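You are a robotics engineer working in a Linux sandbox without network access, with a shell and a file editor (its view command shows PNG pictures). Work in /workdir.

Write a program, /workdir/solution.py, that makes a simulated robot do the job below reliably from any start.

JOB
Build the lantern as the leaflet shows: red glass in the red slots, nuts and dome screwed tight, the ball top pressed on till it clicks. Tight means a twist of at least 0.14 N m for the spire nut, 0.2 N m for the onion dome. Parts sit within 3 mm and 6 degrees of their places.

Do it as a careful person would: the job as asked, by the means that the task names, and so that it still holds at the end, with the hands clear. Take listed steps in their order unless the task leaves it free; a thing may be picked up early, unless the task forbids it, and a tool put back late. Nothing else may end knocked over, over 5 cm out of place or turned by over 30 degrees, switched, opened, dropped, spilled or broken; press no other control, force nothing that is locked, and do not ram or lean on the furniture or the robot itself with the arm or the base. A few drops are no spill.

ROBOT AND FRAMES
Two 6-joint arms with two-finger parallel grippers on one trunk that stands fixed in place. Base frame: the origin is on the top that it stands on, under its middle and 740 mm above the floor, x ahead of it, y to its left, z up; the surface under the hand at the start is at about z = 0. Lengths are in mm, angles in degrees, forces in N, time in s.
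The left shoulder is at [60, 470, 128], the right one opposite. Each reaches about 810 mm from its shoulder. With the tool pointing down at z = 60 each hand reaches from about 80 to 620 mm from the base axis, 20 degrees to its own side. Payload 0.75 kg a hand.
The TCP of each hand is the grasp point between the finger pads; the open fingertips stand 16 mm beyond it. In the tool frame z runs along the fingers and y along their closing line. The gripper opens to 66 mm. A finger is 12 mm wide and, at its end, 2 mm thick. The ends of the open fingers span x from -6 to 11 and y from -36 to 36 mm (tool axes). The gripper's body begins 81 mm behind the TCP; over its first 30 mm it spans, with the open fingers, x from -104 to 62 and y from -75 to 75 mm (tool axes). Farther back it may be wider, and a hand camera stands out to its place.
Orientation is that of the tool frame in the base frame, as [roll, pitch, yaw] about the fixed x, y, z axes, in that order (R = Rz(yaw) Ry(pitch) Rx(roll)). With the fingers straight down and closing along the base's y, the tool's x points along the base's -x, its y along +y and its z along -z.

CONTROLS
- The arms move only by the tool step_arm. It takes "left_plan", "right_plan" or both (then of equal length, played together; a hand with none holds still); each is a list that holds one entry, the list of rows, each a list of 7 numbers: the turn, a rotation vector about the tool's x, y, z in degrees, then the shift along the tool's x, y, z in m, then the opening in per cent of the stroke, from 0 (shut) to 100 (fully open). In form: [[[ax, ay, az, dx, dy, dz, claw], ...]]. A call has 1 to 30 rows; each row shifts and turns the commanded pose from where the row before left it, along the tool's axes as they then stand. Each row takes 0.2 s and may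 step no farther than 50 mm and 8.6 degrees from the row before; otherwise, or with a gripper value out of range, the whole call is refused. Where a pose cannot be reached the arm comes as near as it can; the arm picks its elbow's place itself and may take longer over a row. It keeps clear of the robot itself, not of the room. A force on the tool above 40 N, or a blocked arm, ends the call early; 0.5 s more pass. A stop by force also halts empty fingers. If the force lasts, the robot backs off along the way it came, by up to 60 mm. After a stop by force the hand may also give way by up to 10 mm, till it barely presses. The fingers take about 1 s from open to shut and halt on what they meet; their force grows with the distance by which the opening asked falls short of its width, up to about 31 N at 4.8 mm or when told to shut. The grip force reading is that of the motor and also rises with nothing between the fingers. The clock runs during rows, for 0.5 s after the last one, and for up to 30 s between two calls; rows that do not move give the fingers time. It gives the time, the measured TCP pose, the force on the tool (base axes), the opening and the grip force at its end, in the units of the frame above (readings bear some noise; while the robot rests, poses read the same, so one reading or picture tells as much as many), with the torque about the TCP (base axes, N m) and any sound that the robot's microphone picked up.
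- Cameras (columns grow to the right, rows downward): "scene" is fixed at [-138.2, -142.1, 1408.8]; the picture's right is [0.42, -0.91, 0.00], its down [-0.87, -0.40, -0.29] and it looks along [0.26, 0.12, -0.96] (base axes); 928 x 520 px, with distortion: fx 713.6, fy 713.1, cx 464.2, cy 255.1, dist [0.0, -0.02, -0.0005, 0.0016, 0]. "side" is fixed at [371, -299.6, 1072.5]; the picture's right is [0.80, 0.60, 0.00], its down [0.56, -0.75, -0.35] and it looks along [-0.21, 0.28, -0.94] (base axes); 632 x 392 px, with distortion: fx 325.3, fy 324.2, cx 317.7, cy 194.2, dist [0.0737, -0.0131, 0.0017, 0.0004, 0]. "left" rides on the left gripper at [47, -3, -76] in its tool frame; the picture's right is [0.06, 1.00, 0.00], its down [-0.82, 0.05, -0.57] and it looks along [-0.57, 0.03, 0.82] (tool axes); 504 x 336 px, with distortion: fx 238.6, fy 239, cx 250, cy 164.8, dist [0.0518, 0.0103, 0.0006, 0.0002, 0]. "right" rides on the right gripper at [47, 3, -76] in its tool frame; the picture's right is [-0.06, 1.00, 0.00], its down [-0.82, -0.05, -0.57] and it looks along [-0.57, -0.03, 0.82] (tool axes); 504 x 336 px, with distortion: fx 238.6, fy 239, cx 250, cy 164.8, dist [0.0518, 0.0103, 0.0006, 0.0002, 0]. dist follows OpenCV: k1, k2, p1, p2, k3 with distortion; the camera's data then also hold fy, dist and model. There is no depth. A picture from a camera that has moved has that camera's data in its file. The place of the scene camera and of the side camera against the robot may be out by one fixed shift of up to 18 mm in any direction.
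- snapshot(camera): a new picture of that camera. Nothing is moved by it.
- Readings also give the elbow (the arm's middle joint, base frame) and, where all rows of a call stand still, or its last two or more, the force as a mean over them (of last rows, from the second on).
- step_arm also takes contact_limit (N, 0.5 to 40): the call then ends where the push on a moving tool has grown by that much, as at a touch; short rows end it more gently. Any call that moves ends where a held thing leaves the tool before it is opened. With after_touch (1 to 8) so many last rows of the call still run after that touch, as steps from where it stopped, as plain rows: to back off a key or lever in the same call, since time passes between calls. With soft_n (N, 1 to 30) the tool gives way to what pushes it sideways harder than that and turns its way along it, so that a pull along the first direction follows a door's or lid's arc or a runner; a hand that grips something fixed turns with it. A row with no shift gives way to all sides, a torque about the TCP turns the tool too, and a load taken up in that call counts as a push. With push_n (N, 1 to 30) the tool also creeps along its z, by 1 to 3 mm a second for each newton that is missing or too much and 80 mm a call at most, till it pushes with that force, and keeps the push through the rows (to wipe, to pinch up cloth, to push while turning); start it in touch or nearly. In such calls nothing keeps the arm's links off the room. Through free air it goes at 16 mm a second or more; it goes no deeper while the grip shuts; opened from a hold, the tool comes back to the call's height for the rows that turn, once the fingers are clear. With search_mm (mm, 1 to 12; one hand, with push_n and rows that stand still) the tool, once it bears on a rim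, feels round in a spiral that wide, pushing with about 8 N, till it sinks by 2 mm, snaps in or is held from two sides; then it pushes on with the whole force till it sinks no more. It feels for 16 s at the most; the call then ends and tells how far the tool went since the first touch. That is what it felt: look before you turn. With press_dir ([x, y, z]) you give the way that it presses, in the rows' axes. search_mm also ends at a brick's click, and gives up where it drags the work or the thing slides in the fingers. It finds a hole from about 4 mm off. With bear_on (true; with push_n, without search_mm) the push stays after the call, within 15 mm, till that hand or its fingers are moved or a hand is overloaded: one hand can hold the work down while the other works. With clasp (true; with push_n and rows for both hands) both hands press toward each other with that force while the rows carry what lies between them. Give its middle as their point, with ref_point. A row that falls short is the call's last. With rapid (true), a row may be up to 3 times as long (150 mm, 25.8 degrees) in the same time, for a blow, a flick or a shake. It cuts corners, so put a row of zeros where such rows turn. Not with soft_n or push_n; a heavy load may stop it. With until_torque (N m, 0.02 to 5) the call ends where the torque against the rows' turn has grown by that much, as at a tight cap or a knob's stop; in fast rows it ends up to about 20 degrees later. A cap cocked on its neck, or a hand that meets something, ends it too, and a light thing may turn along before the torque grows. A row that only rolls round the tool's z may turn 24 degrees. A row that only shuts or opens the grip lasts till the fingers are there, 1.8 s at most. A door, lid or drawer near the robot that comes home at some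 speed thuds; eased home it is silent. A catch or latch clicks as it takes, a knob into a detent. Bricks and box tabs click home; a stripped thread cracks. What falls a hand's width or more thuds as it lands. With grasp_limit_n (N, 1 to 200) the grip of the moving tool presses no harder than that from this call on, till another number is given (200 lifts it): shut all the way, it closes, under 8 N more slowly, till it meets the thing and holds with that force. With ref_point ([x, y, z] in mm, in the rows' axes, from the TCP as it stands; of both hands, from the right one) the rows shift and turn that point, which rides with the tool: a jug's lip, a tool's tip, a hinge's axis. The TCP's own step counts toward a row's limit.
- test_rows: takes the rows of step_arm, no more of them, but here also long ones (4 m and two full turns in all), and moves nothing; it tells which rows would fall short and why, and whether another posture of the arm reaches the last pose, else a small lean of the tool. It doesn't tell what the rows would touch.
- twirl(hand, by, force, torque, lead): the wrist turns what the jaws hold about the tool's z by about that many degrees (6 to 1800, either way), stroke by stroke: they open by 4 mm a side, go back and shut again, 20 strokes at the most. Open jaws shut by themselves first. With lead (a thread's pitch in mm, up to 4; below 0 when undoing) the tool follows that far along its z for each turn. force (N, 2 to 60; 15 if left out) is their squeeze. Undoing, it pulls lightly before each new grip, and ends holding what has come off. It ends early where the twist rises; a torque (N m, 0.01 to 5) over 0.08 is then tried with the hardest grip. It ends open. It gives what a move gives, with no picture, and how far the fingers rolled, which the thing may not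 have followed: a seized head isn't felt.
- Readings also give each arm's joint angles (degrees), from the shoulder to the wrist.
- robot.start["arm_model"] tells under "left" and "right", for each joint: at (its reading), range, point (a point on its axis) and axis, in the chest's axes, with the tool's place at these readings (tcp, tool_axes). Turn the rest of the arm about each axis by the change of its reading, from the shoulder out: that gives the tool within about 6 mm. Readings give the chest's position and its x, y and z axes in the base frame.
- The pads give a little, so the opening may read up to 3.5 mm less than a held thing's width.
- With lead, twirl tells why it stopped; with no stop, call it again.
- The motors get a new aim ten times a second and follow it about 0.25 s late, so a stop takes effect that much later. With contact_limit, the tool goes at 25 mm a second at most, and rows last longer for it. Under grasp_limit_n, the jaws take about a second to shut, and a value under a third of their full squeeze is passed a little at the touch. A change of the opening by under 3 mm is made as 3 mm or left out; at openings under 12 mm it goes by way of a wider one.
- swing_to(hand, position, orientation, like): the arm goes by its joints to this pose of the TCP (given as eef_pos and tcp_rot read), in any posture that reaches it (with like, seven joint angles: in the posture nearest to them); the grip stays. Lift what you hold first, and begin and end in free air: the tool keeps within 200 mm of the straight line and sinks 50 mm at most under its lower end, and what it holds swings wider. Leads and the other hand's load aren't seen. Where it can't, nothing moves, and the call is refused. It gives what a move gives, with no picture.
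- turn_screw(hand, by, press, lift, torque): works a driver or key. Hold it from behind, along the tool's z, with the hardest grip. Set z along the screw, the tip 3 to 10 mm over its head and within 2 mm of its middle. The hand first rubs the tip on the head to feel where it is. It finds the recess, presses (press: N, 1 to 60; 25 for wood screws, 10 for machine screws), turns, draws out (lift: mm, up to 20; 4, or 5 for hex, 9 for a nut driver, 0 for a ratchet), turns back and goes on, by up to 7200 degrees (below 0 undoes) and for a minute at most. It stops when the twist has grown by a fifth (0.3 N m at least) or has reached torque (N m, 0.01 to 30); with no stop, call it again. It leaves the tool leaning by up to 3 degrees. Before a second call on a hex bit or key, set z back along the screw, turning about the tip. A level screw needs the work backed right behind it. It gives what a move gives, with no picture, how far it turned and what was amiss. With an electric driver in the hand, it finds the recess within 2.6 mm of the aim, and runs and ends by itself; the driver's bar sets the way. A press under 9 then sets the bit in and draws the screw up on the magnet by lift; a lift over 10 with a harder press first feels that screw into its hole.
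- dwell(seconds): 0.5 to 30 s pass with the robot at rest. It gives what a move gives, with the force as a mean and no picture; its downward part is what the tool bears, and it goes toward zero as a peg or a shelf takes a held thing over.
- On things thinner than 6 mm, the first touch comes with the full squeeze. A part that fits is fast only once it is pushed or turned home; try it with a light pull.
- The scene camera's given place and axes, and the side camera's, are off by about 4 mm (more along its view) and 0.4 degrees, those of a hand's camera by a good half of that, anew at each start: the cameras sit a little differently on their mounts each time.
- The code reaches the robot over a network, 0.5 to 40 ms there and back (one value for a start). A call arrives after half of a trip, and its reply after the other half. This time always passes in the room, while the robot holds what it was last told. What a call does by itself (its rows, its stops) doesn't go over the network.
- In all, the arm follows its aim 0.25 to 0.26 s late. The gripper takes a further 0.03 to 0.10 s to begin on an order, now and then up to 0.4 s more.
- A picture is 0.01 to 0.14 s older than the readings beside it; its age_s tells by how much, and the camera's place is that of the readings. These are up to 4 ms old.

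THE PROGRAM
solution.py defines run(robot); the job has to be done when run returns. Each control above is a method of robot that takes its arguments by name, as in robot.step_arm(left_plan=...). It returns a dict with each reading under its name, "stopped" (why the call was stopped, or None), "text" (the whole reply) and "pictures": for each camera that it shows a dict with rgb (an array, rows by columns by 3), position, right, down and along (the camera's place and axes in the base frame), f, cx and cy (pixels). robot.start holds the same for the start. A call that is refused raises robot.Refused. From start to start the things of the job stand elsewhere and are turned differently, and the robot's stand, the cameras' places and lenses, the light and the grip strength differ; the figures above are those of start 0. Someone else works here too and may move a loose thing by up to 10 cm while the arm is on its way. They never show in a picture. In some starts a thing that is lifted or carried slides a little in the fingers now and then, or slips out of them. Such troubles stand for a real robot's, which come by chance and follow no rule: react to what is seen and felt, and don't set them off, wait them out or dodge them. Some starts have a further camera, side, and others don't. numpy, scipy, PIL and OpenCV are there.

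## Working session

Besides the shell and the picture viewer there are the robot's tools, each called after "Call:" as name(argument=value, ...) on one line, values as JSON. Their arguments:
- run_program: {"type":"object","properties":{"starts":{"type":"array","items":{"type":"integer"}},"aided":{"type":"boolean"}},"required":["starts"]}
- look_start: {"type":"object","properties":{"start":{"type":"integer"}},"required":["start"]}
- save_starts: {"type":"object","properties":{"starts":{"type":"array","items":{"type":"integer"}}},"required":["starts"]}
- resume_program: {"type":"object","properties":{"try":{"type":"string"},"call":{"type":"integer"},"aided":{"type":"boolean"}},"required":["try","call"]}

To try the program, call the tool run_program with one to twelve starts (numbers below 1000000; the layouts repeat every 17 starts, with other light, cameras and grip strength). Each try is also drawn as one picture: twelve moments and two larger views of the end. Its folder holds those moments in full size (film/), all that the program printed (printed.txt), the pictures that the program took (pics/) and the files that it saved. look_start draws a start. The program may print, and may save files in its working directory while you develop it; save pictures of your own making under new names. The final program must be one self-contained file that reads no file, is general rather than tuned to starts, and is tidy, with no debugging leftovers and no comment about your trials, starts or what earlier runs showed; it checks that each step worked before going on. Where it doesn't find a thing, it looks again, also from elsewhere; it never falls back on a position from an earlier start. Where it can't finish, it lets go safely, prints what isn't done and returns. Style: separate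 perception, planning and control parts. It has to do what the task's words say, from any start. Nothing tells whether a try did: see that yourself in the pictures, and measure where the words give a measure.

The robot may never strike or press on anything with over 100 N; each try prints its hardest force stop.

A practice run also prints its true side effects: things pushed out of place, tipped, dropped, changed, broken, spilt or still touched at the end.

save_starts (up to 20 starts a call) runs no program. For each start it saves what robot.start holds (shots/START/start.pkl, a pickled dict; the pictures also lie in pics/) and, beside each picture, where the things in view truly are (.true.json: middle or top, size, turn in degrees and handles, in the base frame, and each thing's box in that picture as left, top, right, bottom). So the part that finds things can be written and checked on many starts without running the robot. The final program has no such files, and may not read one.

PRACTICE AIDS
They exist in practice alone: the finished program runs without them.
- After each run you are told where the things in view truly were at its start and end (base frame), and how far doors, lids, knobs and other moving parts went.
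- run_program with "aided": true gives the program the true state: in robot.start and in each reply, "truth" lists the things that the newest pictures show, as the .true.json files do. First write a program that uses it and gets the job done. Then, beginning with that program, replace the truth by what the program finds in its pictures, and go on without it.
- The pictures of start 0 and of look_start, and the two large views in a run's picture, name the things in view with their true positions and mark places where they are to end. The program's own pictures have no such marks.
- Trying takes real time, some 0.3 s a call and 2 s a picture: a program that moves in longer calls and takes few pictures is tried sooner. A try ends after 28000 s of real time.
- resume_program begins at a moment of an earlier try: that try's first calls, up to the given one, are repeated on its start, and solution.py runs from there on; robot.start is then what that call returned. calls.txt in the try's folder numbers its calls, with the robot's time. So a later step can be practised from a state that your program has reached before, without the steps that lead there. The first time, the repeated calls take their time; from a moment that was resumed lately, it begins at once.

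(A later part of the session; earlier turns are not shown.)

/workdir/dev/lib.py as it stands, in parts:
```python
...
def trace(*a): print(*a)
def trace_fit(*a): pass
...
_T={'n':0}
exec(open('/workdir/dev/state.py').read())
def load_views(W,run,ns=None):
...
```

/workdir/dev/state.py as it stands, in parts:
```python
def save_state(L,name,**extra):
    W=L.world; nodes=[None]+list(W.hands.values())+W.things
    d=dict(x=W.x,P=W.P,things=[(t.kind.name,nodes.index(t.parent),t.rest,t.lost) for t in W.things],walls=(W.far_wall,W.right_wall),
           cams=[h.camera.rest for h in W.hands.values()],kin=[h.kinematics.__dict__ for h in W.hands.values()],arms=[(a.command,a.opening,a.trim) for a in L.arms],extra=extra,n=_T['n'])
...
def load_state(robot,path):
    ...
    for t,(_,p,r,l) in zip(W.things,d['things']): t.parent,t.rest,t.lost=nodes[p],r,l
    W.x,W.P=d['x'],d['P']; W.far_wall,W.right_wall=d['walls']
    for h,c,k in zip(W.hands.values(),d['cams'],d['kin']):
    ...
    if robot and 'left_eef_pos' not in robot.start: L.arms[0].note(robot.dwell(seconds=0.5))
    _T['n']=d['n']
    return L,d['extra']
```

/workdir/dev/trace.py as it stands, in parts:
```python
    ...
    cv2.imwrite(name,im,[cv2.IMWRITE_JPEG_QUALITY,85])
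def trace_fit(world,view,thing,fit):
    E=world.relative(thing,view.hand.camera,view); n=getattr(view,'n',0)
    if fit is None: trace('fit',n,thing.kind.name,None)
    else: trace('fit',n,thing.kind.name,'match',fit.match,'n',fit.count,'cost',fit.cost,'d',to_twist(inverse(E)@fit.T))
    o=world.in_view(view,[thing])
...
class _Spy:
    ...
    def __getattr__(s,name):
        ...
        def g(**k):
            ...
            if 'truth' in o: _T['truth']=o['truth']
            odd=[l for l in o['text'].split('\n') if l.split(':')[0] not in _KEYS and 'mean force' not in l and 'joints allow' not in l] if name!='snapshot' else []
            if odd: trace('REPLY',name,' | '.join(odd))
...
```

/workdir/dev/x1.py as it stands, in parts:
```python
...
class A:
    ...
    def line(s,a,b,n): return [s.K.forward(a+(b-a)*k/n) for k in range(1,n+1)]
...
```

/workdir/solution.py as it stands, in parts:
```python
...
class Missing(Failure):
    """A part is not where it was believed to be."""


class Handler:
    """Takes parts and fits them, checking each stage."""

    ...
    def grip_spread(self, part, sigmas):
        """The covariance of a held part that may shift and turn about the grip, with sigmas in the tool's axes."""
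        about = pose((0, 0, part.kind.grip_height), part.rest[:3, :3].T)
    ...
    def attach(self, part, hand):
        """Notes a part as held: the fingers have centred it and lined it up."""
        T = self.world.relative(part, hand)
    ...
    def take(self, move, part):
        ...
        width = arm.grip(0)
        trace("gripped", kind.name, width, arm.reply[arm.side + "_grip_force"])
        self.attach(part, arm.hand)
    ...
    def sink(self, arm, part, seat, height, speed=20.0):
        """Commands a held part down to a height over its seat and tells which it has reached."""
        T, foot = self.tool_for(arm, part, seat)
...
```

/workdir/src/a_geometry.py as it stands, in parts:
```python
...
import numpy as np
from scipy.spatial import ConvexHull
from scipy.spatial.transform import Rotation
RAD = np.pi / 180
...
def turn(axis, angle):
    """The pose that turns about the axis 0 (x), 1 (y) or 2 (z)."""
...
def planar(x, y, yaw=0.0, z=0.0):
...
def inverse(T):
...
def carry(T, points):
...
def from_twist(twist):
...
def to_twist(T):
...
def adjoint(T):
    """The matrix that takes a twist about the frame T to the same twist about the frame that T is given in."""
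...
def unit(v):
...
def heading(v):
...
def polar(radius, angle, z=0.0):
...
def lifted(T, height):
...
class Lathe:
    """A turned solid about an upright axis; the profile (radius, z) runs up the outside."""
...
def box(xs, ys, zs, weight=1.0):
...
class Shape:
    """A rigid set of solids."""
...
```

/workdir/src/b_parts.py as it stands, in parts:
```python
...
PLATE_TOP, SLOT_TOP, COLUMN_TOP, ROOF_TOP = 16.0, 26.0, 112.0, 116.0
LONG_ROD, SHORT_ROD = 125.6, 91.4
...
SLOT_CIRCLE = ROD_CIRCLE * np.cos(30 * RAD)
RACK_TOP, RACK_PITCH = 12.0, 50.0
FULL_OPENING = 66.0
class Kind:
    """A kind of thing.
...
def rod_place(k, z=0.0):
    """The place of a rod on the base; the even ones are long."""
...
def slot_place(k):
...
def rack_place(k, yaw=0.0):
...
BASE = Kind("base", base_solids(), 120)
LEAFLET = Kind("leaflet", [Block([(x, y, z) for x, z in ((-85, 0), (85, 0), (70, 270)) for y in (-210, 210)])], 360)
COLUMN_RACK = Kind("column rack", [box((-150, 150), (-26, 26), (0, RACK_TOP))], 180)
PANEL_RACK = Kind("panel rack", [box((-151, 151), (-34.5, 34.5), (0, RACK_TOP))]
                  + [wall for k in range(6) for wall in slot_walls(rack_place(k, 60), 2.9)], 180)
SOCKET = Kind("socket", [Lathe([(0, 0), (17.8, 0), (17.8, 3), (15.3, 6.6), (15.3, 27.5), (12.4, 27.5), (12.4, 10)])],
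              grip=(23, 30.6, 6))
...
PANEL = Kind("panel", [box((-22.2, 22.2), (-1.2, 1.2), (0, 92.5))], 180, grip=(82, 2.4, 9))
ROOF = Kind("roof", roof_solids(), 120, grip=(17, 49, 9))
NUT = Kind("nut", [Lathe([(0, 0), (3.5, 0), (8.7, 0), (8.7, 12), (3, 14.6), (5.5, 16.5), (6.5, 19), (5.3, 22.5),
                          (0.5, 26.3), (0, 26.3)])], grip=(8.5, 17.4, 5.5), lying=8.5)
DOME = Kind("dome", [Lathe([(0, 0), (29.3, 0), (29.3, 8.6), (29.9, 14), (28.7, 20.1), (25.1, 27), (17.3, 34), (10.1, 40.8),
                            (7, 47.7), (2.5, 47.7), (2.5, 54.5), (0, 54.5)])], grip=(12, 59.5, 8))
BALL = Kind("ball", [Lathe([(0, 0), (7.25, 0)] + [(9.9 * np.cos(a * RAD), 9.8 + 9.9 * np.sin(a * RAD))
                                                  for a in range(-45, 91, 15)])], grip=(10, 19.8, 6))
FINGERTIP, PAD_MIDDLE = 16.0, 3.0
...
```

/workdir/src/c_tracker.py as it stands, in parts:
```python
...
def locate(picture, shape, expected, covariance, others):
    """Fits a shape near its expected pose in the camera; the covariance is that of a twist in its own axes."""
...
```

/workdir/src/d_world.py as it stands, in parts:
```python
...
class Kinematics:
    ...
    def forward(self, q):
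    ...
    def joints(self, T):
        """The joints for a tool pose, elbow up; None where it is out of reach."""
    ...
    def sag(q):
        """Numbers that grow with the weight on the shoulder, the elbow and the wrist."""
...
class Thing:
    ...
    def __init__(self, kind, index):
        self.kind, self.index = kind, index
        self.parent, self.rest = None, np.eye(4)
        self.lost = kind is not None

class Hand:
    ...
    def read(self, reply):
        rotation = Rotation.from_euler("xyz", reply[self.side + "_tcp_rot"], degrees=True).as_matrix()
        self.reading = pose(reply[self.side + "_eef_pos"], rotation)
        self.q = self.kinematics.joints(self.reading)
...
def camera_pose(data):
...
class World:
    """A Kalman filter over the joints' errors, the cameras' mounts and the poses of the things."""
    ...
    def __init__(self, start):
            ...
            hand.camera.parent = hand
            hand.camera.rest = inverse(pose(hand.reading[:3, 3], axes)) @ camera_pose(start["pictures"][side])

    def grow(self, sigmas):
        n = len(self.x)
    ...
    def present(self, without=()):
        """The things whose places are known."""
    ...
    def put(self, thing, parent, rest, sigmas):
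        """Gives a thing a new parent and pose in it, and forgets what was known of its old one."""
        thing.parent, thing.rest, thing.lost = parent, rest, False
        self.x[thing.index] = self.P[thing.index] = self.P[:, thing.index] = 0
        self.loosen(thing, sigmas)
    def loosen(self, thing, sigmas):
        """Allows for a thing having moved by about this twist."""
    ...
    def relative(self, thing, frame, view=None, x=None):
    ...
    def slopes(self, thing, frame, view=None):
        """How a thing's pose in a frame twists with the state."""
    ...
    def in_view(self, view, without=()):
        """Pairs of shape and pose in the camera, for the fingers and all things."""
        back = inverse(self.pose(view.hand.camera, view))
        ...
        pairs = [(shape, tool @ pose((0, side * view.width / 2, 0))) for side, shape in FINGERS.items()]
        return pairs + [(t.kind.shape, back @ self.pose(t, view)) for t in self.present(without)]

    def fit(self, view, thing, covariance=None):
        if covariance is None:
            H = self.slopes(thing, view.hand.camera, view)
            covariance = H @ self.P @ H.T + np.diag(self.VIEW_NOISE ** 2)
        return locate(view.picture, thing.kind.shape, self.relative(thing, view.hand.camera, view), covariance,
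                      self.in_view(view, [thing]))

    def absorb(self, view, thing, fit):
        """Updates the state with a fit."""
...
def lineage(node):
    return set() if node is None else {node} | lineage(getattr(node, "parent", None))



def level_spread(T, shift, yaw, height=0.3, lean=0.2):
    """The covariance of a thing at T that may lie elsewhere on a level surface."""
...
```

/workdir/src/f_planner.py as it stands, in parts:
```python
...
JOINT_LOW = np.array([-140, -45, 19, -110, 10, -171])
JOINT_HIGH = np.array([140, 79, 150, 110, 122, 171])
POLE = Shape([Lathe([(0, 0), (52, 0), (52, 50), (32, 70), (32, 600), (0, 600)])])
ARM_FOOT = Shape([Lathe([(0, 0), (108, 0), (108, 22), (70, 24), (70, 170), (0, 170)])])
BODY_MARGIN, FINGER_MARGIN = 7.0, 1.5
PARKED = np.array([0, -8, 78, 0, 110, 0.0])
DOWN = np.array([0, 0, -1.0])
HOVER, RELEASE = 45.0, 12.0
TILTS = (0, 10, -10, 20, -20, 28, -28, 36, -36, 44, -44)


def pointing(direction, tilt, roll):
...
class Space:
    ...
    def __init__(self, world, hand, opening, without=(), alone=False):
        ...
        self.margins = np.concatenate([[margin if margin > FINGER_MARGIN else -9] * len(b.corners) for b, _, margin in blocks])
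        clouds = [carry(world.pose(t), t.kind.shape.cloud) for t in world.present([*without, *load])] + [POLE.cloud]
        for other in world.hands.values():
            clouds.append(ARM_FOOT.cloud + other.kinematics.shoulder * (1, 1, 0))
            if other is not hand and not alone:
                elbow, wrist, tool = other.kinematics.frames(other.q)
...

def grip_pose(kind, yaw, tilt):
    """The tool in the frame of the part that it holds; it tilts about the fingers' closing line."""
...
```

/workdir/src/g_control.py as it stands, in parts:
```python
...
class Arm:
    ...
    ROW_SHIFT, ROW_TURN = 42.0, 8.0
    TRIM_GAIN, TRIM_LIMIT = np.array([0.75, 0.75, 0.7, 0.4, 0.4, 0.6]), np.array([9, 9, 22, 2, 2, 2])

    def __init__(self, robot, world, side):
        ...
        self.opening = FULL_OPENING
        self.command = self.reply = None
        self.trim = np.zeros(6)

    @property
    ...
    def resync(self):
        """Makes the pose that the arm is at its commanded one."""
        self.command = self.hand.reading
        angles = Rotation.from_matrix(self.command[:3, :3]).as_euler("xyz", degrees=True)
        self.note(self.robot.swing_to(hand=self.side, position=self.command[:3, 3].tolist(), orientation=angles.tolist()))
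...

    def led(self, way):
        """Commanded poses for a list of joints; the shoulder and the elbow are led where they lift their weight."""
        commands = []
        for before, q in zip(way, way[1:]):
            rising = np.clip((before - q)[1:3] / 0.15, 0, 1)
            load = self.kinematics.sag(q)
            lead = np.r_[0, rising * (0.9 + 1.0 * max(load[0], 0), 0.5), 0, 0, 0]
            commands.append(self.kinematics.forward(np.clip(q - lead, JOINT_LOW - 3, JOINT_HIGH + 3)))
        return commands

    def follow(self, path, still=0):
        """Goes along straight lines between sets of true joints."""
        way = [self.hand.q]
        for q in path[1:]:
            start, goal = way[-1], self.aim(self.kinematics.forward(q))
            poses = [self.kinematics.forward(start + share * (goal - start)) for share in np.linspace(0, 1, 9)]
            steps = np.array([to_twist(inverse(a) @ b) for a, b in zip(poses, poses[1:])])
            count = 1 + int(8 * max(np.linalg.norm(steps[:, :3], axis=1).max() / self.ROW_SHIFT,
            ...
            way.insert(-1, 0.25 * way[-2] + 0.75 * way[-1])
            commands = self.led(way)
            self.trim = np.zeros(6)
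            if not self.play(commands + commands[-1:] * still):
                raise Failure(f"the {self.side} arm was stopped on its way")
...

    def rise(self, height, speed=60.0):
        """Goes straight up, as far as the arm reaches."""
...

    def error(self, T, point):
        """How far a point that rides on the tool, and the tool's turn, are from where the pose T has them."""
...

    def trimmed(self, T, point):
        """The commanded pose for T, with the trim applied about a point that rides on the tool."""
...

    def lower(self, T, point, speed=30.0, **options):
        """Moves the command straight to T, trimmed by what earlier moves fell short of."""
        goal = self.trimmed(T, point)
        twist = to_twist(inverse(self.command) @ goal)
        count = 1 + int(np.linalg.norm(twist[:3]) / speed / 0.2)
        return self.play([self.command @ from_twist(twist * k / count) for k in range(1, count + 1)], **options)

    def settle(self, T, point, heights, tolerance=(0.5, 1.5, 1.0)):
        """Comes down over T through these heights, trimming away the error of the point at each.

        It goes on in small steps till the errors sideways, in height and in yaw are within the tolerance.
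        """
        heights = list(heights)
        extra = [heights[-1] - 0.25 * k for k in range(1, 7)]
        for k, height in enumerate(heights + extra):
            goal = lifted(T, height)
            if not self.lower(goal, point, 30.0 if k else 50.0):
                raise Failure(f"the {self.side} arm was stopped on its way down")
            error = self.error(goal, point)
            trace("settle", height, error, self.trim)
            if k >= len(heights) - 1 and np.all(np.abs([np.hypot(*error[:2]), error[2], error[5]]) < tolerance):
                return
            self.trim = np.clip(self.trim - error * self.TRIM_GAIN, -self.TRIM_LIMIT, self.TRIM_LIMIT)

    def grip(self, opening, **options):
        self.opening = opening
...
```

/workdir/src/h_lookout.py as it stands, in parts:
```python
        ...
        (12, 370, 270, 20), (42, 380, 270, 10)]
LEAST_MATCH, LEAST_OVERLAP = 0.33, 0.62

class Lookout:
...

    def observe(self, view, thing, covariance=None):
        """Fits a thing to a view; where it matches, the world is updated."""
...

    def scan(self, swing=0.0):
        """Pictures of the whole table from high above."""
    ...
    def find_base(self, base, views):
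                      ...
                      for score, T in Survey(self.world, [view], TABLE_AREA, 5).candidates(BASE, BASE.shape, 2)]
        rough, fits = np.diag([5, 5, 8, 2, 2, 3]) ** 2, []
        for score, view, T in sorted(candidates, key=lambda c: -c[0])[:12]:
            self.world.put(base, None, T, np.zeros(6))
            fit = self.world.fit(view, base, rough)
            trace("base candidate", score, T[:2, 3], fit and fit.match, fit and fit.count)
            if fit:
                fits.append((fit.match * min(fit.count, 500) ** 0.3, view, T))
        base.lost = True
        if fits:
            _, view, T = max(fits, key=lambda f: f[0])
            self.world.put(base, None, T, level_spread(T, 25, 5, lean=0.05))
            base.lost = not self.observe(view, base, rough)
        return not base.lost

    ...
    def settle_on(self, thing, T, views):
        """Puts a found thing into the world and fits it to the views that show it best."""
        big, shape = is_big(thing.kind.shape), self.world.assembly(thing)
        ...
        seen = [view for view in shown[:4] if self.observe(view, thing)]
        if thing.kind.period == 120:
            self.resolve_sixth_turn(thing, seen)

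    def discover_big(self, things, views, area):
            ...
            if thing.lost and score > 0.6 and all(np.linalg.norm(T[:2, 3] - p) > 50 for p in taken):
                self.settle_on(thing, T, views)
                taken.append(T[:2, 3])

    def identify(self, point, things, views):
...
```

```bash
cd /workdir; python3 - <<'E'
def sub(p,a,b,n=1):
    s=open(p).read(); assert a in s,(p,a); open(p,'w').write(s.replace(a,b) if n==0 else s.replace(a,b,n))
p='src/b_parts.py'
sub(p,'''COLUMN_RACK = Kind("column rack", [box((-150, 150), (-26, 26), (0, RACK_TOP))], 180)''',
'''COLUMN_RACK = Kind("column rack", [box((-150, 150), (-26, 26), (0, RACK_TOP))]
                   + [Lathe([(0, 0), (2.4, 0), (2.4, PEG), (0, PEG)], weight=0).moved(rack_place(k)) for k in range(6)], 180)''')
sub(p,"RACK_TOP, RACK_PITCH = 12.0, 50.0","RACK_TOP, RACK_PITCH, PEG = 12.0, 50.0, 20.0")
sub(p,'''[(0, 0), (17.8, 0), (17.8, 3), (15.3, 6.6), (15.3, 27.5), (12.4, 27.5), (12.4, 10)]''','''[(0, 0), (18, 0), (18, 2.8), (15.4, 7.6), (15.4, 27.5), (12.4, 27.5), (12.4, 12)]''')
sub(p,'''[(0, 0), (3.5, 0), (8.7, 0), (8.7, 12), (3, 14.6), (5.5, 16.5), (6.5, 19), (5.3, 22.5),
                          (0.5, 26.3), (0, 26.3)])], grip=(8.5, 17.4, 5.5), lying=8.5)''','''[(0, 0), (9, 0), (9, 11.6), (3.9, 15), (4.9, 16.8), (6.1, 19.2), (5.5, 22), (0.4, 26.5),
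                          (0, 26.5)])], grip=(8, 18, 5), lying=9)''')
s=open(p).read()
s+='''POLE = Shape([Lathe([(0, 0), (54, 0), (54, 50), (32, 70), (32, 600), (0, 600)])])
ARM_FOOT = Shape([Lathe([(0, 0), (108, 0), (108, 22), (70, 24), (70, 170), (0, 170)])])
'''
open(p,'w').write(s)

p='src/d_world.py'
sub(p,'''        self.parent, self.rest = None, np.eye(4)
''','''        self.parent, self.rest, self.place = None, np.eye(4), None
''')
sub(p,'''            hand.camera.rest = inverse(pose(hand.reading[:3, 3], axes)) @ camera_pose(start["pictures"][side])
''','''            hand.camera.rest = inverse(pose(hand.reading[:3, 3], axes)) @ camera_pose(start["pictures"][side])
        self.fixtures = [(POLE, np.eye(4))] + [(ARM_FOOT, planar(*h.kinematics.shoulder[:2])) for h in self.hands.values()]
''')
sub(p,'''        thing.parent, thing.rest, thing.lost = parent, rest, False
''','''        thing.parent, thing.rest, thing.place, thing.lost = parent, rest, None, False
''')
sub(p,'''        """Pairs of shape and pose in the camera, for the fingers and all things."""''','''        """Pairs of shape and pose in the camera, for the fingers, the robot's fixed parts and all things."""''')
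sub(p,'''        return pairs + [(t.kind.shape, back @ self.pose(t, view)) for t in self.present(without)]

    def fit(self, view, thing, covariance=None):
        if covariance is None:
            H = self.slopes(thing, view.hand.camera, view)
            covariance = H @ self.P @ H.T + np.diag(self.VIEW_NOISE ** 2)
        return locate(view.picture, thing.kind.shape, self.relative(thing, view.hand.camera, view), covariance,
                      self.in_view(view, [thing]))
''','''        pairs += [(shape, back @ T) for shape, T in self.fixtures]
        return pairs + [(t.kind.shape, back @ self.pose(t, view)) for t in self.present(without)]

    def fit(self, view, thing, spread=0.0):
        """Fits a thing to a view; spread is the covariance of a move that it may have made."""
        H = self.slopes(thing, view.hand.camera, view)
        covariance = H @ self.P @ H.T + np.diag(self.VIEW_NOISE ** 2) + spread
        return locate(view.picture, thing.kind.shape, self.relative(thing, view.hand.camera, view), covariance,
                      self.in_view(view, [thing]))
''')
sub(p,'''lineage(getattr(node, "parent", None))


''','''lineage(getattr(node, "parent", None))

''')

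p='src/f_planner.py'
s=open(p).read()
s=s.replace('''POLE = Shape([Lathe([(0, 0), (52, 0), (52, 50), (32, 70), (32, 600), (0, 600)])])
ARM_FOOT = Shape([Lathe([(0, 0), (108, 0), (108, 22), (70, 24), (70, 170), (0, 170)])])
''','')
s=s.replace('''HOVER, RELEASE = 45.0, 12.0
TILTS = (0, 10, -10, 20, -20, 28, -28, 36, -36, 44, -44)
''','''HOVER, RELEASE = 45.0, 12.0
TILTS, LYING_TILTS = (0, 10, -10, 20, -20, 28, -28, 36, -36, 44, -44), (-42, 42, -46, 46, -52, 52, -58, 58)
''')
s=s.replace('''        clouds = [carry(world.pose(t), t.kind.shape.cloud) for t in world.present([*without, *load])] + [POLE.cloud]
        for other in world.hands.values():
            clouds.append(ARM_FOOT.cloud + other.kinematics.shoulder * (1, 1, 0))
''','''        clouds = [carry(world.pose(t), t.kind.shape.cloud) for t in world.present([*without, *load])]
        clouds += [carry(T, shape.cloud) for shape, T in world.fixtures]
        for other in world.hands.values():
''')
s=s[:s.index('def grip_pose')]+'''class Place:
    """Where a part can sit: at a pose on a host, or on the table if that is None.

    entry is the height over it at which the part starts to be guided. A part that can't come from straight
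    above comes from aside, which is a shift in the host's axes.
    """

    def __init__(self, host, rest, entry=0.0, aside=(0, 0, 0)):
        self.host, self.rest, self.entry, self.aside = host, rest, entry, np.array(aside, float)

    def pose(self, world):
        return world.pose(self.host) @ self.rest

    def way(self, world):
        """The shifts from the seat by which a part leaves it."""
        aside, up = world.pose(self.host)[:3, :3] @ self.aside, -DOWN
        if self.aside.any():
            return [(self.entry + 8) * up, aside + (self.entry + 10) * up, 2 * aside + (self.entry + 35) * up]
        return [(self.entry + 25) * up]


def is_upright(T):
    return T[2, 2] > 0.8


def grip_pose(kind, yaw, tilt):
    """The tool in the frame of the part that it holds; it tilts about the fingers' closing line."""
    aside = 0 if kind in (NUT, DOME) and tilt == 0 else PAD_MIDDLE
    beyond = kind.beyond if abs(tilt) < 40 else min(kind.beyond, 0.45 * kind.width)
    return planar(0, 0, yaw, kind.grip_height) @ turn(1, 180 - tilt) @ pose((-aside, 0, beyond - FINGERTIP))


def approach_cost(space, T, shifts):
    """The cost of coming to a tool pose by way of its shifted copies, and the joints there."""
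    ends = [space.joints(pose(shift) @ T) for shift in [np.zeros(3), *shifts]]
    spare = -1 if any(q is None for q in ends) else 8
    for shift in [np.zeros(3), *shifts, 0.15 * shifts[0], 0.4 * shifts[0]]:
        spare = min(spare, space.room(pose(shift) @ T, 8)) if spare >= 0 else spare
    if spare < 0:
        return np.inf, None
    return 4 * np.mean([strain(q) for q in ends]) + 3 * (1 - spare / 8) ** 2 + abs(ends[0][5]) / 300, ends[0]


class Move:
    """A way to carry a part to a place: the hand, the tool's pose in the part's frame, and the part's on the host."""

    def __init__(self, cost, hand=None, grip=None, place=None, seat=None):
        self.cost, self.hand, self.grip, self.place, self.seat = cost, hand, grip, place, seat


def plan_move(world, part, start, source, goal, tilts):
    """The best way to bring a part from the pose start, at the place source (if any), to the place goal."""
    kind, best = part.kind, Move(np.inf)
    yaws = range(0, 360, 180 if kind is PANEL else 15)
    way_in, way_out = goal.way(world), source.way(world) if source else [-HOVER * DOWN]
    for hand in world.hands.values():
        taking = Space(world, hand, kind.opening, [part], alone=True)
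        leaving = Space(world, hand, kind.width + RELEASE, [part], alone=True)
        switch = 0.6 * (np.abs(hand.q - PARKED).max() < 12)
        for tilt in tilts:
            lean = np.sign(tilt) * max(abs(tilt) - 40, 0) if kind is NUT and goal.host is None else 0
            leaning = pose((0, 0, kind.width / 2 * np.sin(abs(lean) * RAD))) @ turn(1, lean)
            cost = switch + (lean / 12) ** 2 + ((tilt / 25) ** 2 + 0.4 * (tilt < 0) if is_upright(start) else 0)
            if cost >= best.cost:
                continue
            picks = [(yaw, *approach_cost(taking, start @ grip_pose(kind, yaw, tilt), way_out))
                     for yaw in (yaws if is_upright(start) else (0, 180))]
            picks = [pick for pick in picks if pick[1] < np.inf]
            puts = [(yaw, *approach_cost(leaving, goal.pose(world) @ turn(2, yaw) @ leaning @ grip_pose(kind, 0, tilt), way_in))
                    for yaw in yaws if picks]
            for (yaw1, cost1, q1), (yaw2, cost2, q2) in itertools.product(picks, puts):
                if cost2 < np.inf and (yaw2 - yaw1) % (kind.period or 1) == 0:
                    total = cost + cost1 + cost2 + (effort(hand.q, q1) + effort(q1, q2)) / 6
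                    if total < best.cost:
                        best = Move(total, hand, grip_pose(kind, yaw1, tilt), goal,
                                    goal.rest @ turn(2, yaw2) @ leaning @ turn(2, -yaw1))
    return best


def free_spots(world, part, goal, count=5):
    """Some places on the table with room round them, near a part and its goal."""
    clouds = [carry(world.pose(t), t.kind.shape.cloud) for t in world.present([part])]
    clouds += [carry(T, shape.cloud) for shape, T in world.fixtures]
    spots = np.array(list(itertools.product(range(110, 520, 15), range(-440, 440, 15))), float)
    room = cKDTree(np.vstack(clouds)[:, :2]).query(spots)[0] - part.kind.shape.high[0]
    from_arm = np.min([np.linalg.norm(spots - h.kinematics.shoulder[:2], axis=1) for h in world.hands.values()], axis=0)
    costs = (sum(np.linalg.norm(spots - T[:2, 3], axis=1) for T in (world.pose(part), goal.pose(world))) / 400
             + np.abs(from_arm - 360) / 150 + np.maximum(70 - room, 0) / 20 + np.where(room < 25, np.inf, 0))
    places = []
    while len(places) < count and costs.min() < np.inf:
        spot = spots[costs.argmin()]
        places.append(Place(None, planar(*spot)))
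        costs[np.linalg.norm(spots - spot, axis=1) < 70] = np.inf
    return places


def plan_route(world, part, goal, stations):
    """The first move of the best way to bring a part to its goal, directly or with a new grip at a station."""
    start, last_tilts = world.pose(part), (0,) if part.kind in (NUT, DOME) else TILTS
    first_tilts = TILTS if is_upright(start) else LYING_TILTS
    best = plan_move(world, part, start, part.place, goal, last_tilts if is_upright(start) or len(last_tilts) == 1 else first_tilts)
    least = best.cost
    for station in stations if least > 4 else ():
        first = plan_move(world, part, start, part.place, station, first_tilts)
        if first.cost + 2 < least:
            total = first.cost + 2 + plan_move(world, part, station.pose(world), station, goal, last_tilts).cost
            best, least = (first, total) if total < least else (best, least)
    return best
'''
open(p,'w').write(s)
sub('src/a_geometry.py',"from scipy.spatial import ConvexHull","from scipy.spatial import ConvexHull, cKDTree")

p='src/g_control.py'
s=open(p).read()
s=s.replace('''    TRIM_GAIN, TRIM_LIMIT = np.array([0.75, 0.75, 0.7, 0.4, 0.4, 0.6]), np.array([9, 9, 22, 2, 2, 2])
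''','''    TRIM_GAIN, TRIM_LIMIT = np.array([0.7, 0.7, 0.5, 0.3, 0.3, 0.6]), np.array([8, 8, 10, 1.5, 1.5, 2])
    DROOP, FRICTION = np.array([0, 0.3, 0.34, 0, 0.08, 0]), np.array([0.11, 0.55, 0.42, 0.24, 0.2, 0.14])
''')
s=s.replace('''        self.command = self.reply = None
        self.trim = np.zeros(6)
''','''        self.command = self.reply = None
        self.goal, self.sense, self.trim = self.hand.q, np.zeros(6), np.zeros(6)
''')
s=s.replace('''        self.command = self.hand.reading
        angles''','''        self.command, self.goal = self.hand.reading, self.hand.q
        angles''')
a=s.index('    def led(self'); b=s.index('    def follow(')
s=s[:a]+'''    def led(self, way):
        """Commanded poses for a list of joints; each joint is led by as much as weight and friction hold it back."""
        commands = []
        for q in way:
            self.sense = np.clip(self.sense + (q - self.goal) / 0.15, -1, 1)
            self.goal = q
            lead = self.sense * self.FRICTION - self.DROOP
            load = self.kinematics.sag(q)[0]
            lead[1] += 0.55 * abs(load) * self.sense[1] - 1.35 * load
            commands.append(self.kinematics.forward(np.clip(q + lead, JOINT_LOW - 3, JOINT_HIGH + 3)))
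        return commands

    def relax(self):
        """Starts the next move from where the arm is, so that it no longer presses on anything."""
        self.goal, self.trim = self.hand.q, np.zeros(6)

'''+s[b:]
s=s.replace('''            commands = self.led(way)
            self.trim = np.zeros(6)
''','''            self.relax()
            commands = self.led(way[1:])
''')
a=s.index('    def rise(self'); b=s.index('    def error(')
s=s[:a]+'''    def shift(self, shifts, speed=60.0):
        """Goes straight through poses that are shifted from the present one, as far as the arm reaches."""
        start, space, points = self.tool, Space(self.world, self.hand, self.hand.width), [np.zeros(3)]
        for shift in shifts:
            points += list(np.linspace(points[-1], shift, 2 + int(np.linalg.norm(shift - points[-1]) / speed / 0.2))[1:])
        poses = list(itertools.takewhile(lambda T: space.joints(T) is not None, (pose(p) @ start for p in points[1:])))
        self.relax()
        return not poses or self.play(self.led([self.aim(T) for T in poses]))

    def rise(self, height):
        return self.shift([-height * DOWN])

'''+s[b:]
a=s.index('    def trimmed(self'); b=s.index('    def grip(')
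s=s[:a]+'''    def lower(self, T, point, speed=30.0, **options):
        """Goes straight to T, trimmed about a point on the tool by what earlier moves fell short of."""
        centre, start = carry(T, point), self.kinematics.forward(self.goal)
        goal = self.kinematics.forward(self.aim(pose(centre) @ from_twist(self.trim) @ pose(-centre) @ T))
        twist = to_twist(inverse(start) @ goal)
        count = 1 + int(np.linalg.norm(twist[:3]) / speed / 0.2)
        way = [self.kinematics.joints(start @ from_twist(twist * k / count)) for k in range(1, count + 1)]
        return self.play(self.led(way), **options)

    def settle(self, T, point, heights, tolerance=(np.inf, np.inf, np.inf)):
        """Comes down over T through these heights, trimming away the error of the point at each.

        It goes on in a few small steps till the errors sideways, in height and in yaw are within the tolerance.
        """
        for k, height in enumerate([*heights, *(heights[-1] - 0.4 * np.arange(1, 5))]):
            goal = lifted(T, height)
            if not self.lower(goal, point):
                raise Failure(f"the {self.side} arm was stopped on its way down")
            error = self.error(goal, point)
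            trace("settle", height, error, self.trim)
            if k >= len(heights) - 1 and np.all(np.abs([np.hypot(*error[:2]), error[2], error[5]]) < tolerance):
                return
            self.trim = np.clip(self.trim - error * self.TRIM_GAIN, -self.TRIM_LIMIT, self.TRIM_LIMIT)

'''+s[b:]
open(p,'w').write(s)

p='src/h_lookout.py'
s=open(p).read()
a=s.index('    def observe(self'); b=s.index('    def scan(')
s=s[:a]+'''    def observe(self, view, thing, *spreads):
        """Fits a thing to a view; where it matches, the world is updated.

        The spreads are covariances of moves that it may have made, the likelier ones first.
        """
        best, merit, moved = None, -np.inf, None
        for spread in spreads or [np.zeros((6, 6))]:
            fit = self.world.fit(view, thing, spread)
            if fit and fit.cost < 30 and fit.match - 0.004 * fit.cost > merit + 0.05 + 2 / fit.count:
                best, merit, moved = fit, fit.match - 0.004 * fit.cost, spread
        trace_fit(self.world, view, thing, best, [s is moved for s in spreads])
        if best is None or best.match < LEAST_MATCH:
            return False
        self.world.loosen(thing, moved)
        self.world.absorb(view, thing, best)
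        return True

'''+s[b:]
s=s.replace('''            self.world.put(base, None, T, level_spread(T, 25, 5, lean=0.05))
            base.lost = not self.observe(view, base, rough)
''','''            self.world.put(base, None, T, level_spread(T, 25, 5, lean=0.05))
            self.world.absorb(view, base, fit)
''')
s=s.replace('''        rough, fits = np.diag([5, 5, 8, 2, 2, 3]) ** 2, []''','''        rough, fits = np.diag([5, 5, 8, 2, 2, 3]) ** 2, []''')
s=s.replace('''            fit = self.world.fit(view, base, rough)
''','''            fit = locate(view.picture, BASE.shape, self.world.relative(base, view.hand.camera, view), rough,
                         self.world.in_view(view, [base]))
''')
s=s.replace('''            if fit:
                fits.append((fit.match * min(fit.count, 500) ** 0.3, view, T))''','''            if fit and fit.match > LEAST_MATCH:
                fits.append((fit.match * min(fit.count, 500) ** 0.3, view, T, fit))''')
s=s.replace("_, view, T = max(fits","_, view, T, fit = max(fits")
s=s.replace('''        """Puts a found thing into the world and fits it to the views that show it best."""''','''        """Puts a found thing into the world and fits it to the views that show it best; without a match it stays lost."""''')
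s=s.replace('''        if thing.kind.period == 120:
            self.resolve_sixth_turn(thing, seen)
''','''        thing.lost = not seen
        if seen and thing.kind.period == 120:
            self.resolve_sixth_turn(thing, seen)
''')
s=s.replace('''        self.settle_on(thing, T, views)
        return thing
''','''        self.settle_on(thing, T, views)
        return None if thing.lost else thing
''')
s=s.replace("LEAST_MATCH, LEAST_OVERLAP = 0.33, 0.62","LEAST_MATCH, LEAST_OVERLAP = 0.3, 0.62")
open(p,'w').write(s)

p='dev/trace.py'
sub(p,"def trace_fit(world,view,thing,fit):","def trace_fit(world,view,thing,fit,which=()):")
sub(p,"'d',to_twist(inverse(E)@fit.T))","'d',to_twist(inverse(E)@fit.T),*(['LOOSE'] if which and not which[0] else []))")
sub(p,"and 'joints allow' not in l]","and 'joints allow' not in l and 'stops so far' not in l]")
p='dev/state.py'
sub(p,"things=[(t.kind.name,nodes.index(t.parent),t.rest,t.lost) for t in W.things],","things=[(t.kind.name,nodes.index(t.parent),t.rest,t.lost) for t in W.things],places=[t.place and (t.place.rest,t.place.entry,t.place.aside) for t in W.things],")
sub(p,"    W.x,W.P=d['x'],d['P'];","    for t,p in zip(W.things,d.get('places',[])): t.place=p and Place(t.parent,*p)\n    W.x,W.P=d['x'],d['P'];")
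sub(p,"    _T['n']=d['n']","    for a in L.arms: a.relax()\n    _T['n']=d['n']")
E
cat > src/i_handling.py <<'E'

# ======================================================================================
# Skills: handling
# ======================================================================================

class Missing(Failure):
    """A part is not where it was believed to be."""


class Handler:
    """Takes parts and fits them, checking each stage."""

    def __init__(self, lookout):
        self.lookout, self.world = lookout, lookout.world

    def arm_of(self, hand):
        return next(arm for arm in self.lookout.arms if arm.hand is hand)

    def observe_host(self, view, host):
        """Measures the rack or the lantern that a part stands on or is to go on."""
        for root in [thing for thing in lineage(host) if thing.parent is None]:
            T = self.world.pose(root)
            self.lookout.observe(view, root, level_spread(T, 0.2, 0.1, 0, 0), level_spread(T, 3, 3, 0, 0))
            for thing in self.world.present([root]):
                if thing.kind in (ROOF, DOME) and root in lineage(thing):
                    self.lookout.observe(view, thing, level_spread(np.eye(4), 0.1, 0.05, 0, 0))

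    def observe_loose(self, view, part):
        """Measures a part that is about to be taken."""
        self.observe_host(view, part.parent)
        T = self.world.pose(part)
        spreads = [level_spread(T, 0.7, 1.0, 0.1, 0.3)] + ([] if part.parent else [level_spread(T, 5, 12, 0.1, 0.3)])
        if not self.lookout.observe(view, part, *spreads):
            raise Missing(f"the {part.kind.name} is not where it was")

    def grip_spread(self, part, sigmas):
        """The covariance of a held part that may shift and turn about the grip, with sigmas in the tool's axes."""
        about = pose((0, 0, part.kind.grip_height), part.rest[:3, :3].T)
        return adjoint(about) @ np.diag(np.square(sigmas)) @ adjoint(about).T

    def attach(self, part, hand):
        """Notes a part as held: the fingers have centred it and lined it up."""
        T = self.world.relative(part, hand)
        grip_point = carry(T, (0, 0, part.kind.grip_height))
        z = unit(T[:3, 2] * (1, 0, 1))
        y = np.array([0, np.sign(T[1, 1]), 0]) if part.kind is PANEL else unit(np.cross(z, T[:3, 0]))
        T = pose(grip_point * (1, 0, 1), np.array([np.cross(y, z), y, z]).T) @ pose((0, 0, -part.kind.grip_height))
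        self.world.put(part, hand, T, np.zeros(6))
        self.world.loosen(part, self.grip_spread(part, (0.7, 0.3, 0.7, 0.4, 1.0, 1.0 if part.kind is ROOF else 0.3)))

    def check_width(self, arm, part):
        if not max(part.kind.width - 4, 0.3) < arm.hand.width < part.kind.width + 2:
            raise Missing(f"the {part.kind.name} is not in the {arm.side} hand")

    def take(self, part, move):
        arm, kind = self.lookout.use(self.arm_of(move.hand)), part.kind
        way = part.place.way(self.world) if part.place else [-35 * DOWN]
        pad = carry(inverse(move.grip), (0, 0, kind.grip_height))
        arm.travel(lifted(self.world.pose(part) @ move.grip, HOVER), kind.opening)
        self.observe_loose(arm.view(), part)
        arm.settle(self.world.pose(part) @ move.grip, pad, (18, 8))
        self.observe_loose(arm.view(), part)
        arm.settle(self.world.pose(part) @ move.grip, pad, (4, 0.5), (1.0, 1.2, 2.0))
        width = arm.grip(0)
        trace("gripped", kind.name, width, arm.reply[arm.side + "_grip_force"])
        self.check_width(arm, part)
        self.attach(part, arm.hand)
        arm.shift(way)
        trace("lifted", arm.hand.width, self.world.pose(part)[:3, 3])
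        self.check_width(arm, part)
        return arm

    def check_held(self, arm, part, host):
        """Measures how a part sits in the fingers, and the host that it is to go on."""
        self.check_width(arm, part)
        view = arm.view()
        self.observe_host(view, host)
        twist = 1.0 if part.kind is ROOF else 0.05
        seen = self.lookout.observe(view, part, self.grip_spread(part, (0.4, 0.05, 0.7, 0.1, 1.2, twist / 2)),
                                    self.grip_spread(part, (2.5, 0.1, 4.0, 0.3, 6.0, 3 * twist)))
        trace("held", seen, arm.hand.width, self.world.x[part.index], "spread", self.world.spread(part, host))
        return seen

    def tool_for(self, arm, part, move, shift=(0, 0, 0)):
        """The tool pose that puts a held part on its seat, and the part's foot in the tool frame."""
        held = self.world.relative(part, arm.hand)
        return pose(shift) @ self.world.pose(move.place.host) @ move.seat @ inverse(held), held[:3, 3]

    def height_over(self, part, move):
        return (self.world.pose(part) - self.world.pose(move.place.host) @ move.seat)[2, 3]

    def align(self, arm, part, move, shift=(0, 0, 0)):
        """Holds a part just over the height where it starts to enter its place."""
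        entry = move.place.entry
        arm.settle(*self.tool_for(arm, part, move, shift), [entry + 12])
        self.check_held(arm, part, move.place.host)
        arm.settle(*self.tool_for(arm, part, move, shift), (entry + 8.5, entry + 5.5, entry + 3),
                   (0.6, 2.5, 0.4 if part.kind is ROOF else 1.5))

    def sink(self, arm, part, move, height, shift=(0, 0, 0), speed=20.0):
        """Commands a held part down to a height over its seat and tells which it has reached."""
        T, foot = self.tool_for(arm, part, move, shift)
        arm.lower(lifted(T, height), foot, speed)
        trace("sink", height, "reached", self.height_over(part, move), arm.error(lifted(T, height), foot), arm.reply[arm.side + "_force"])
        return self.height_over(part, move)

    def bring(self, arm, part, move):
        """Carries a held part to its place and stops over it."""
        way = move.place.way(self.world)
        arm.travel(self.tool_for(arm, part, move, way[-1])[0], still=0)
        if len(way) > 1:
            arm.settle(*self.tool_for(arm, part, move, way[1]), (8, 4))
            self.check_held(arm, part, move.place.host)
            arm.settle(*self.tool_for(arm, part, move, way[1]), [2])

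    def enter(self, arm, part, move):
        """Lowers a held part till its place guides it; where it comes down on a rim, it is lifted and aimed anew."""
        entry = move.place.entry
        inside = max(entry - 4, 0.55 * entry)
        for k in range(9):
            shift = polar(0 if k < 2 else 0.6 + 0.15 * k, 137.5 * k)
            self.align(arm, part, move, shift)
            if any(self.sink(arm, part, move, entry - depth, shift) < inside for depth in (6, 10)):
                return
            arm.rise(14)
        raise Failure(f"the {part.kind.name} doesn't go into its place")

    def slide_home(self, arm, part, move):
        heights = np.arange(move.place.entry - 30, 5, -30)
        if len(heights):
            arm.settle(*self.tool_for(arm, part, move), heights)
        return self.sink(arm, part, move, -4)

    def let_go(self, arm, part, move):
        arm.relax()
        arm.opening = min(part.kind.width + RELEASE, FULL_OPENING)
        arm.play(arm.led([arm.goal] * 3))
        self.settled(part, move)
        arm.rise(HOVER)

    def settled(self, part, move):
        upright = planar(*move.seat[:2, 3], heading(move.seat[:, 0]), move.place.rest[2, 3])
        self.world.put(part, move.place.host, upright, (1, 1, 1.5, 0.7, 0.7, 0.5) if move.place.host else level_spread(upright, 2.5, 1))
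        part.place = move.place

    def check_placed(self, arm, part):
        view = arm.view()
        self.observe_host(view, part.parent) if part.kind not in (ROOF, DOME) else None
        seen = self.lookout.observe(view, part)
        trace("placed", part.kind.name, seen, self.world.x[part.index])
        return seen

    def put(self, arm, part, move):
        self.bring(arm, part, move)
        if move.place.host:
            self.enter(arm, part, move)
            self.slide_home(arm, part, move)
        else:
            self.align(arm, part, move)
            self.sink(arm, part, move, -2)
        self.let_go(arm, part, move)
        self.check_placed(arm, part)
E
cat > dev/x4.py <<'E'


import glob
def resume(robot,name):
    for f in sorted(glob.glob(f'/workdir/runs/*/state_{name}.pkl'))[::-1]:
        d=pickle.load(open(f,'rb'))
        if all(np.linalg.norm(c[:3,3]-robot.start[s+'_eef_pos'])<30 for (c,_,_),s in zip(d['arms'],('left','right'))): print('resume',f); return load_state(robot,f)
def slot(base,k): return Place(base,slot_place(k),SLOT_TOP-PLATE_TOP,polar(12,60*k+30))
def fetch(H,part,goal,stations):
    W=H.world
    for k in range(4):
        try:
            move=plan_route(W,part,goal,stations())
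            if move.hand is None: raise Failure('no plan')
            trace('move',part.kind.name,move.hand.side,move.cost,'tilt',-np.arcsin(move.grip[2,0])/RAD,'direct',move.place is goal,(W.pose(move.place.host)@move.seat)[:3,3])
            arm=H.take(part,move)
            if move.place is goal: return arm,move
            H.put(arm,part,move)
        except Missing as e:
            trace(e); H.arm_of(move.hand).rise(40); p=W.pose(part)[:3,3]; part.lost=True; H.lookout.find([part],[p])
def run(robot):
    L,ex=resume(robot,'column?'); W=L.world; H=Handler(L)
    of=lambda k:[t for t in W.things if t.kind is k]
    base=of(BASE)[0]; pans=of(PANEL); sh=W.hands['left'].kinematics.shoulder
    for p in pans: p.place=Place(p.parent,p.rest,10)
    for red in (True,False):
        slots=sorted([k for k in range(6) if (k in ex['reds'])==red],key=lambda k:-np.linalg.norm((W.pose(base)@slot_place(k))[:2,3]-sh[:2]))
        ps=sorted([p for i,p in enumerate(pans) if (i in ex['redp'])==red],key=lambda p:W.pose(p)[1,3])
        for i,(k,p) in enumerate(zip(slots,ps)):
            arm,move=fetch(H,p,slot(base,k),lambda:[slot(base,j) for j in slots[i+1:]]); H.put(arm,p,move)
    save_state(L,'panels',**ex)
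    roof=of(ROOF)[0]; goal=Place(base,planar(0,0,0,COLUMN_TOP),LONG_ROD-COLUMN_TOP)
    arm,move=fetch(H,roof,goal,lambda:free_spots(W,roof,goal)); H.put(arm,roof,move)
    save_state(L,'roof',**ex)
E
python3 dev/build.py dev/x4.py dev/state.py dev/trace.py; cat > dev/t20.py <<'E'
from lib import *
for run,name in (('007_start0','column2'),('007_start5','column0')):
    L,ex=load_state(None,f'/workdir/runs/{run}/state_{name}.pkl'); W=L.world
    for h in W.hands.values(): h.q=PARKED.copy()
    of=lambda k:[t for t in W.things if t.kind is k]; base=of(BASE)[0]
    slot=lambda k:Place(base,slot_place(k),10,polar(12,60*k+30))
    def show(name,part,goal,st):
        t=time.time(); m=plan_route(W,part,goal,st); print(name,m.hand and (m.hand.side,round(m.cost,1),round(-np.arcsin(m.grip[2,0])/RAD),m.place is goal,(W.pose(m.place.host)@m.seat)[:3,3]),round(time.time()-t,1))
    p=of(PANEL)[1]; p.place=Place(p.parent,p.rest,10)
    for k in range(6): show(k,p,slot(k),[slot((k+2)%6),slot((k+4)%6)])
    g=Place(base,planar(0,0,0,112),13.6); show('roof',of(ROOF)[0],g,free_spots(W,of(ROOF)[0],g))
    for k,n in enumerate(of(NUT)):
        g=Place(base,rod_place(2*k,116),9.6); show(f'nut {W.pose(n)[:2,3]}',n,g,free_spots(W,n,g))
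    g=Place(base,planar(0,0,0,130),10); show('dome',of(DOME)[0],g,free_spots(W,of(DOME)[0],g))
    g=Place(base,planar(0,0,0,178),7); show('ball',of(BALL)[0],g,free_spots(W,of(BALL)[0],g))
E
cd dev; OMP_NUM_THREADS=1 python3 t20.py
```

```text
0 ('left', np.float64(1.4), 0, True, array([344.69,  61.21,  15.98])) 0.1
1 ('left', np.float64(1.6), 0, True, array([290.8 ,  62.75,  16.05])) 0.1
2 ('left', np.float64(1.4), 0, True, array([262.52,  16.85,  16.14])) 0.1
3 ('left', np.float64(1.7), 10, True, array([288.14, -30.59,  16.16])) 0.0
4 ('left', np.float64(1.4), 0, False, array([262.52,  16.85,  16.14])) 0.3
5 ('left', np.float64(1.7), 10, True, array([370.3 ,  13.77,  16.01])) 0.0
roof ('right', np.float64(1.8), 10, True, array([316.53,  15.42, 112.07])) 0.6
nut [ 151.62 -258.36] ('right', np.float64(3.1), -42, False, array([155.  , -35.  ,   0.31])) 3.0
nut [ 300.3  -423.18] None 0.0
nut [441.92  -8.59] None 0.4
dome ('right', np.float64(1.4), 0, False, array([ 110., -110.,    0.])) 3.4
ball ('right', np.float64(2.6), 20, True, array([316.62,  15.5 , 178.07])) 0.8
0 ('left', np.float64(1.6), 0, True, array([225.77,  19.91,  15.75])) 0.1
1 ('left', np.float64(1.3), 0, True, array([199.35, -27.08,  15.73])) 0.0
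2 ('left', np.float64(2.5), 20, True, array([226.83, -73.46,  15.79])) 0.1
3 ('left', np.float64(1.3), 0, False, array([199.35, -27.08,  15.73])) 0.4
4 ('left', np.float64(1.5), 10, True, array([307.16, -25.86,  15.9 ])) 0.0
5 ('left', np.float64(1.3), 0, True, array([279.68,  20.52,  15.84])) 0.1
roof ('right', np.float64(1.4), 0, True, array([253.1 , -26.44, 111.81])) 0.5
nut [ 413.65 -261.76] ('right', np.float64(2.2), -42, False, array([ 425.  , -275.  ,    0.31])) 3.1
nut [ 467.55 -122.31] None 0.1
nut [460.59 -68.98] None 0.0
dome ('right', np.float64(1.4), 0, True, array([253.08, -26.44, 129.81])) 0.1
ball ('right', np.float64(1.6), 0, True, array([253.  , -26.42, 177.81])) 0.4
```

```bash
cd /workdir/dev; cat > t21.py <<'E'
from lib import *
for s in range(17):
    st=pickle.load(open(f'/workdir/shots/{s}/start.pkl','rb')); W=World(st)
    t=[t for f in glob.glob(f'/workdir/shots/{s}/pics/*.true.json') for t in json.load(open(f))['things'] if 'base' in t['name']][0]
    B=planar(*t['centre'][:2],t['yaw']+60); out=[]
    for P,z in [(B@rod_place(k),116+8+11) for k in (0,2,4)]+[(B,130+12+8)]:
        best=[]
        for h in W.hands.values():
            hs=[dz for dz in range(-20,150,2) if (q:=h.kinematics.joints(pose((*P[:2,3],z+dz))@pointing(0,0,0))) is not None and q[2]>19]
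            best.append(max(hs,default=-99))
        out.append(best)
    print(s,t['centre'][:2],t['yaw'],out)
print(st['arm_model']['left']['range'],st['arm_model']['left']['at'])
E
OMP_NUM_THREADS=1 python3 t21.py
```

```text
0 [316.0, 15.0] 88.0 [[148, 10], [-99, 130], [74, -99], [68, 16]]
1 [295.0, -98.0] -104.0 [[-99, 148], [-16, 120], [-99, 148], [-99, 148]]
2 [266.0, -19.0] -93.0 [[-99, 134], [148, 16], [50, 148], [52, 110]]
3 [289.0, -57.0] -94.0 [[-99, 148], [86, 70], [-99, 148], [-99, 144]]
4 [287.0, -30.0] -90.0 [[-99, 126], [130, 22], [4, 148], [14, 112]]
5 [247.0, -27.0] -89.0 [[-99, 148], [148, 52], [36, 148], [52, 132]]
6 [287.0, -30.0] -90.0 [[-99, 126], [130, 22], [4, 148], [12, 112]]
7 [264.0, -9.0] -105.0 [[-99, 142], [148, -14], [94, 148], [70, 98]]
8 [264.0, -51.0] -108.0 [[-99, 148], [100, 72], [20, 148], [-12, 148]]
9 [209.0, 38.0] -91.0 [[110, 92], [148, -99], [148, 138], [148, 54]]
10 [267.0, -23.0] -92.0 [[-99, 136], [148, 24], [40, 148], [44, 116]]
11 [276.0, -49.0] -82.0 [[-99, 144], [116, 78], [-99, 148], [-20, 142]]
12 [291.0, -51.0] -90.0 [[-99, 146], [98, 62], [-99, 148], [-99, 136]]
13 [229.0, -54.0] -102.0 [[-99, 148], [122, 102], [16, 148], [10, 148]]
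14 [269.0, -35.0] -89.0 [[-99, 144], [136, 50], [2, 148], [18, 130]]
15 [257.0, -23.0] -83.0 [[-99, 130], [148, 42], [24, 148], [52, 122]]
16 [315.0, -3.0] -90.0 [[-99, 60], [144, -99], [42, 148], [38, 48]]
[[-175.0, 175.0], [-104.0, 70.0], [0.0, 0.0], [2.0, 178.0], [-175.0, 175.0], [-105.0, 126.0], [-175.0, 175.0]] [37.62, -3.63, 0.0, 79.62, 0.09, 104.5, 37.55]
```

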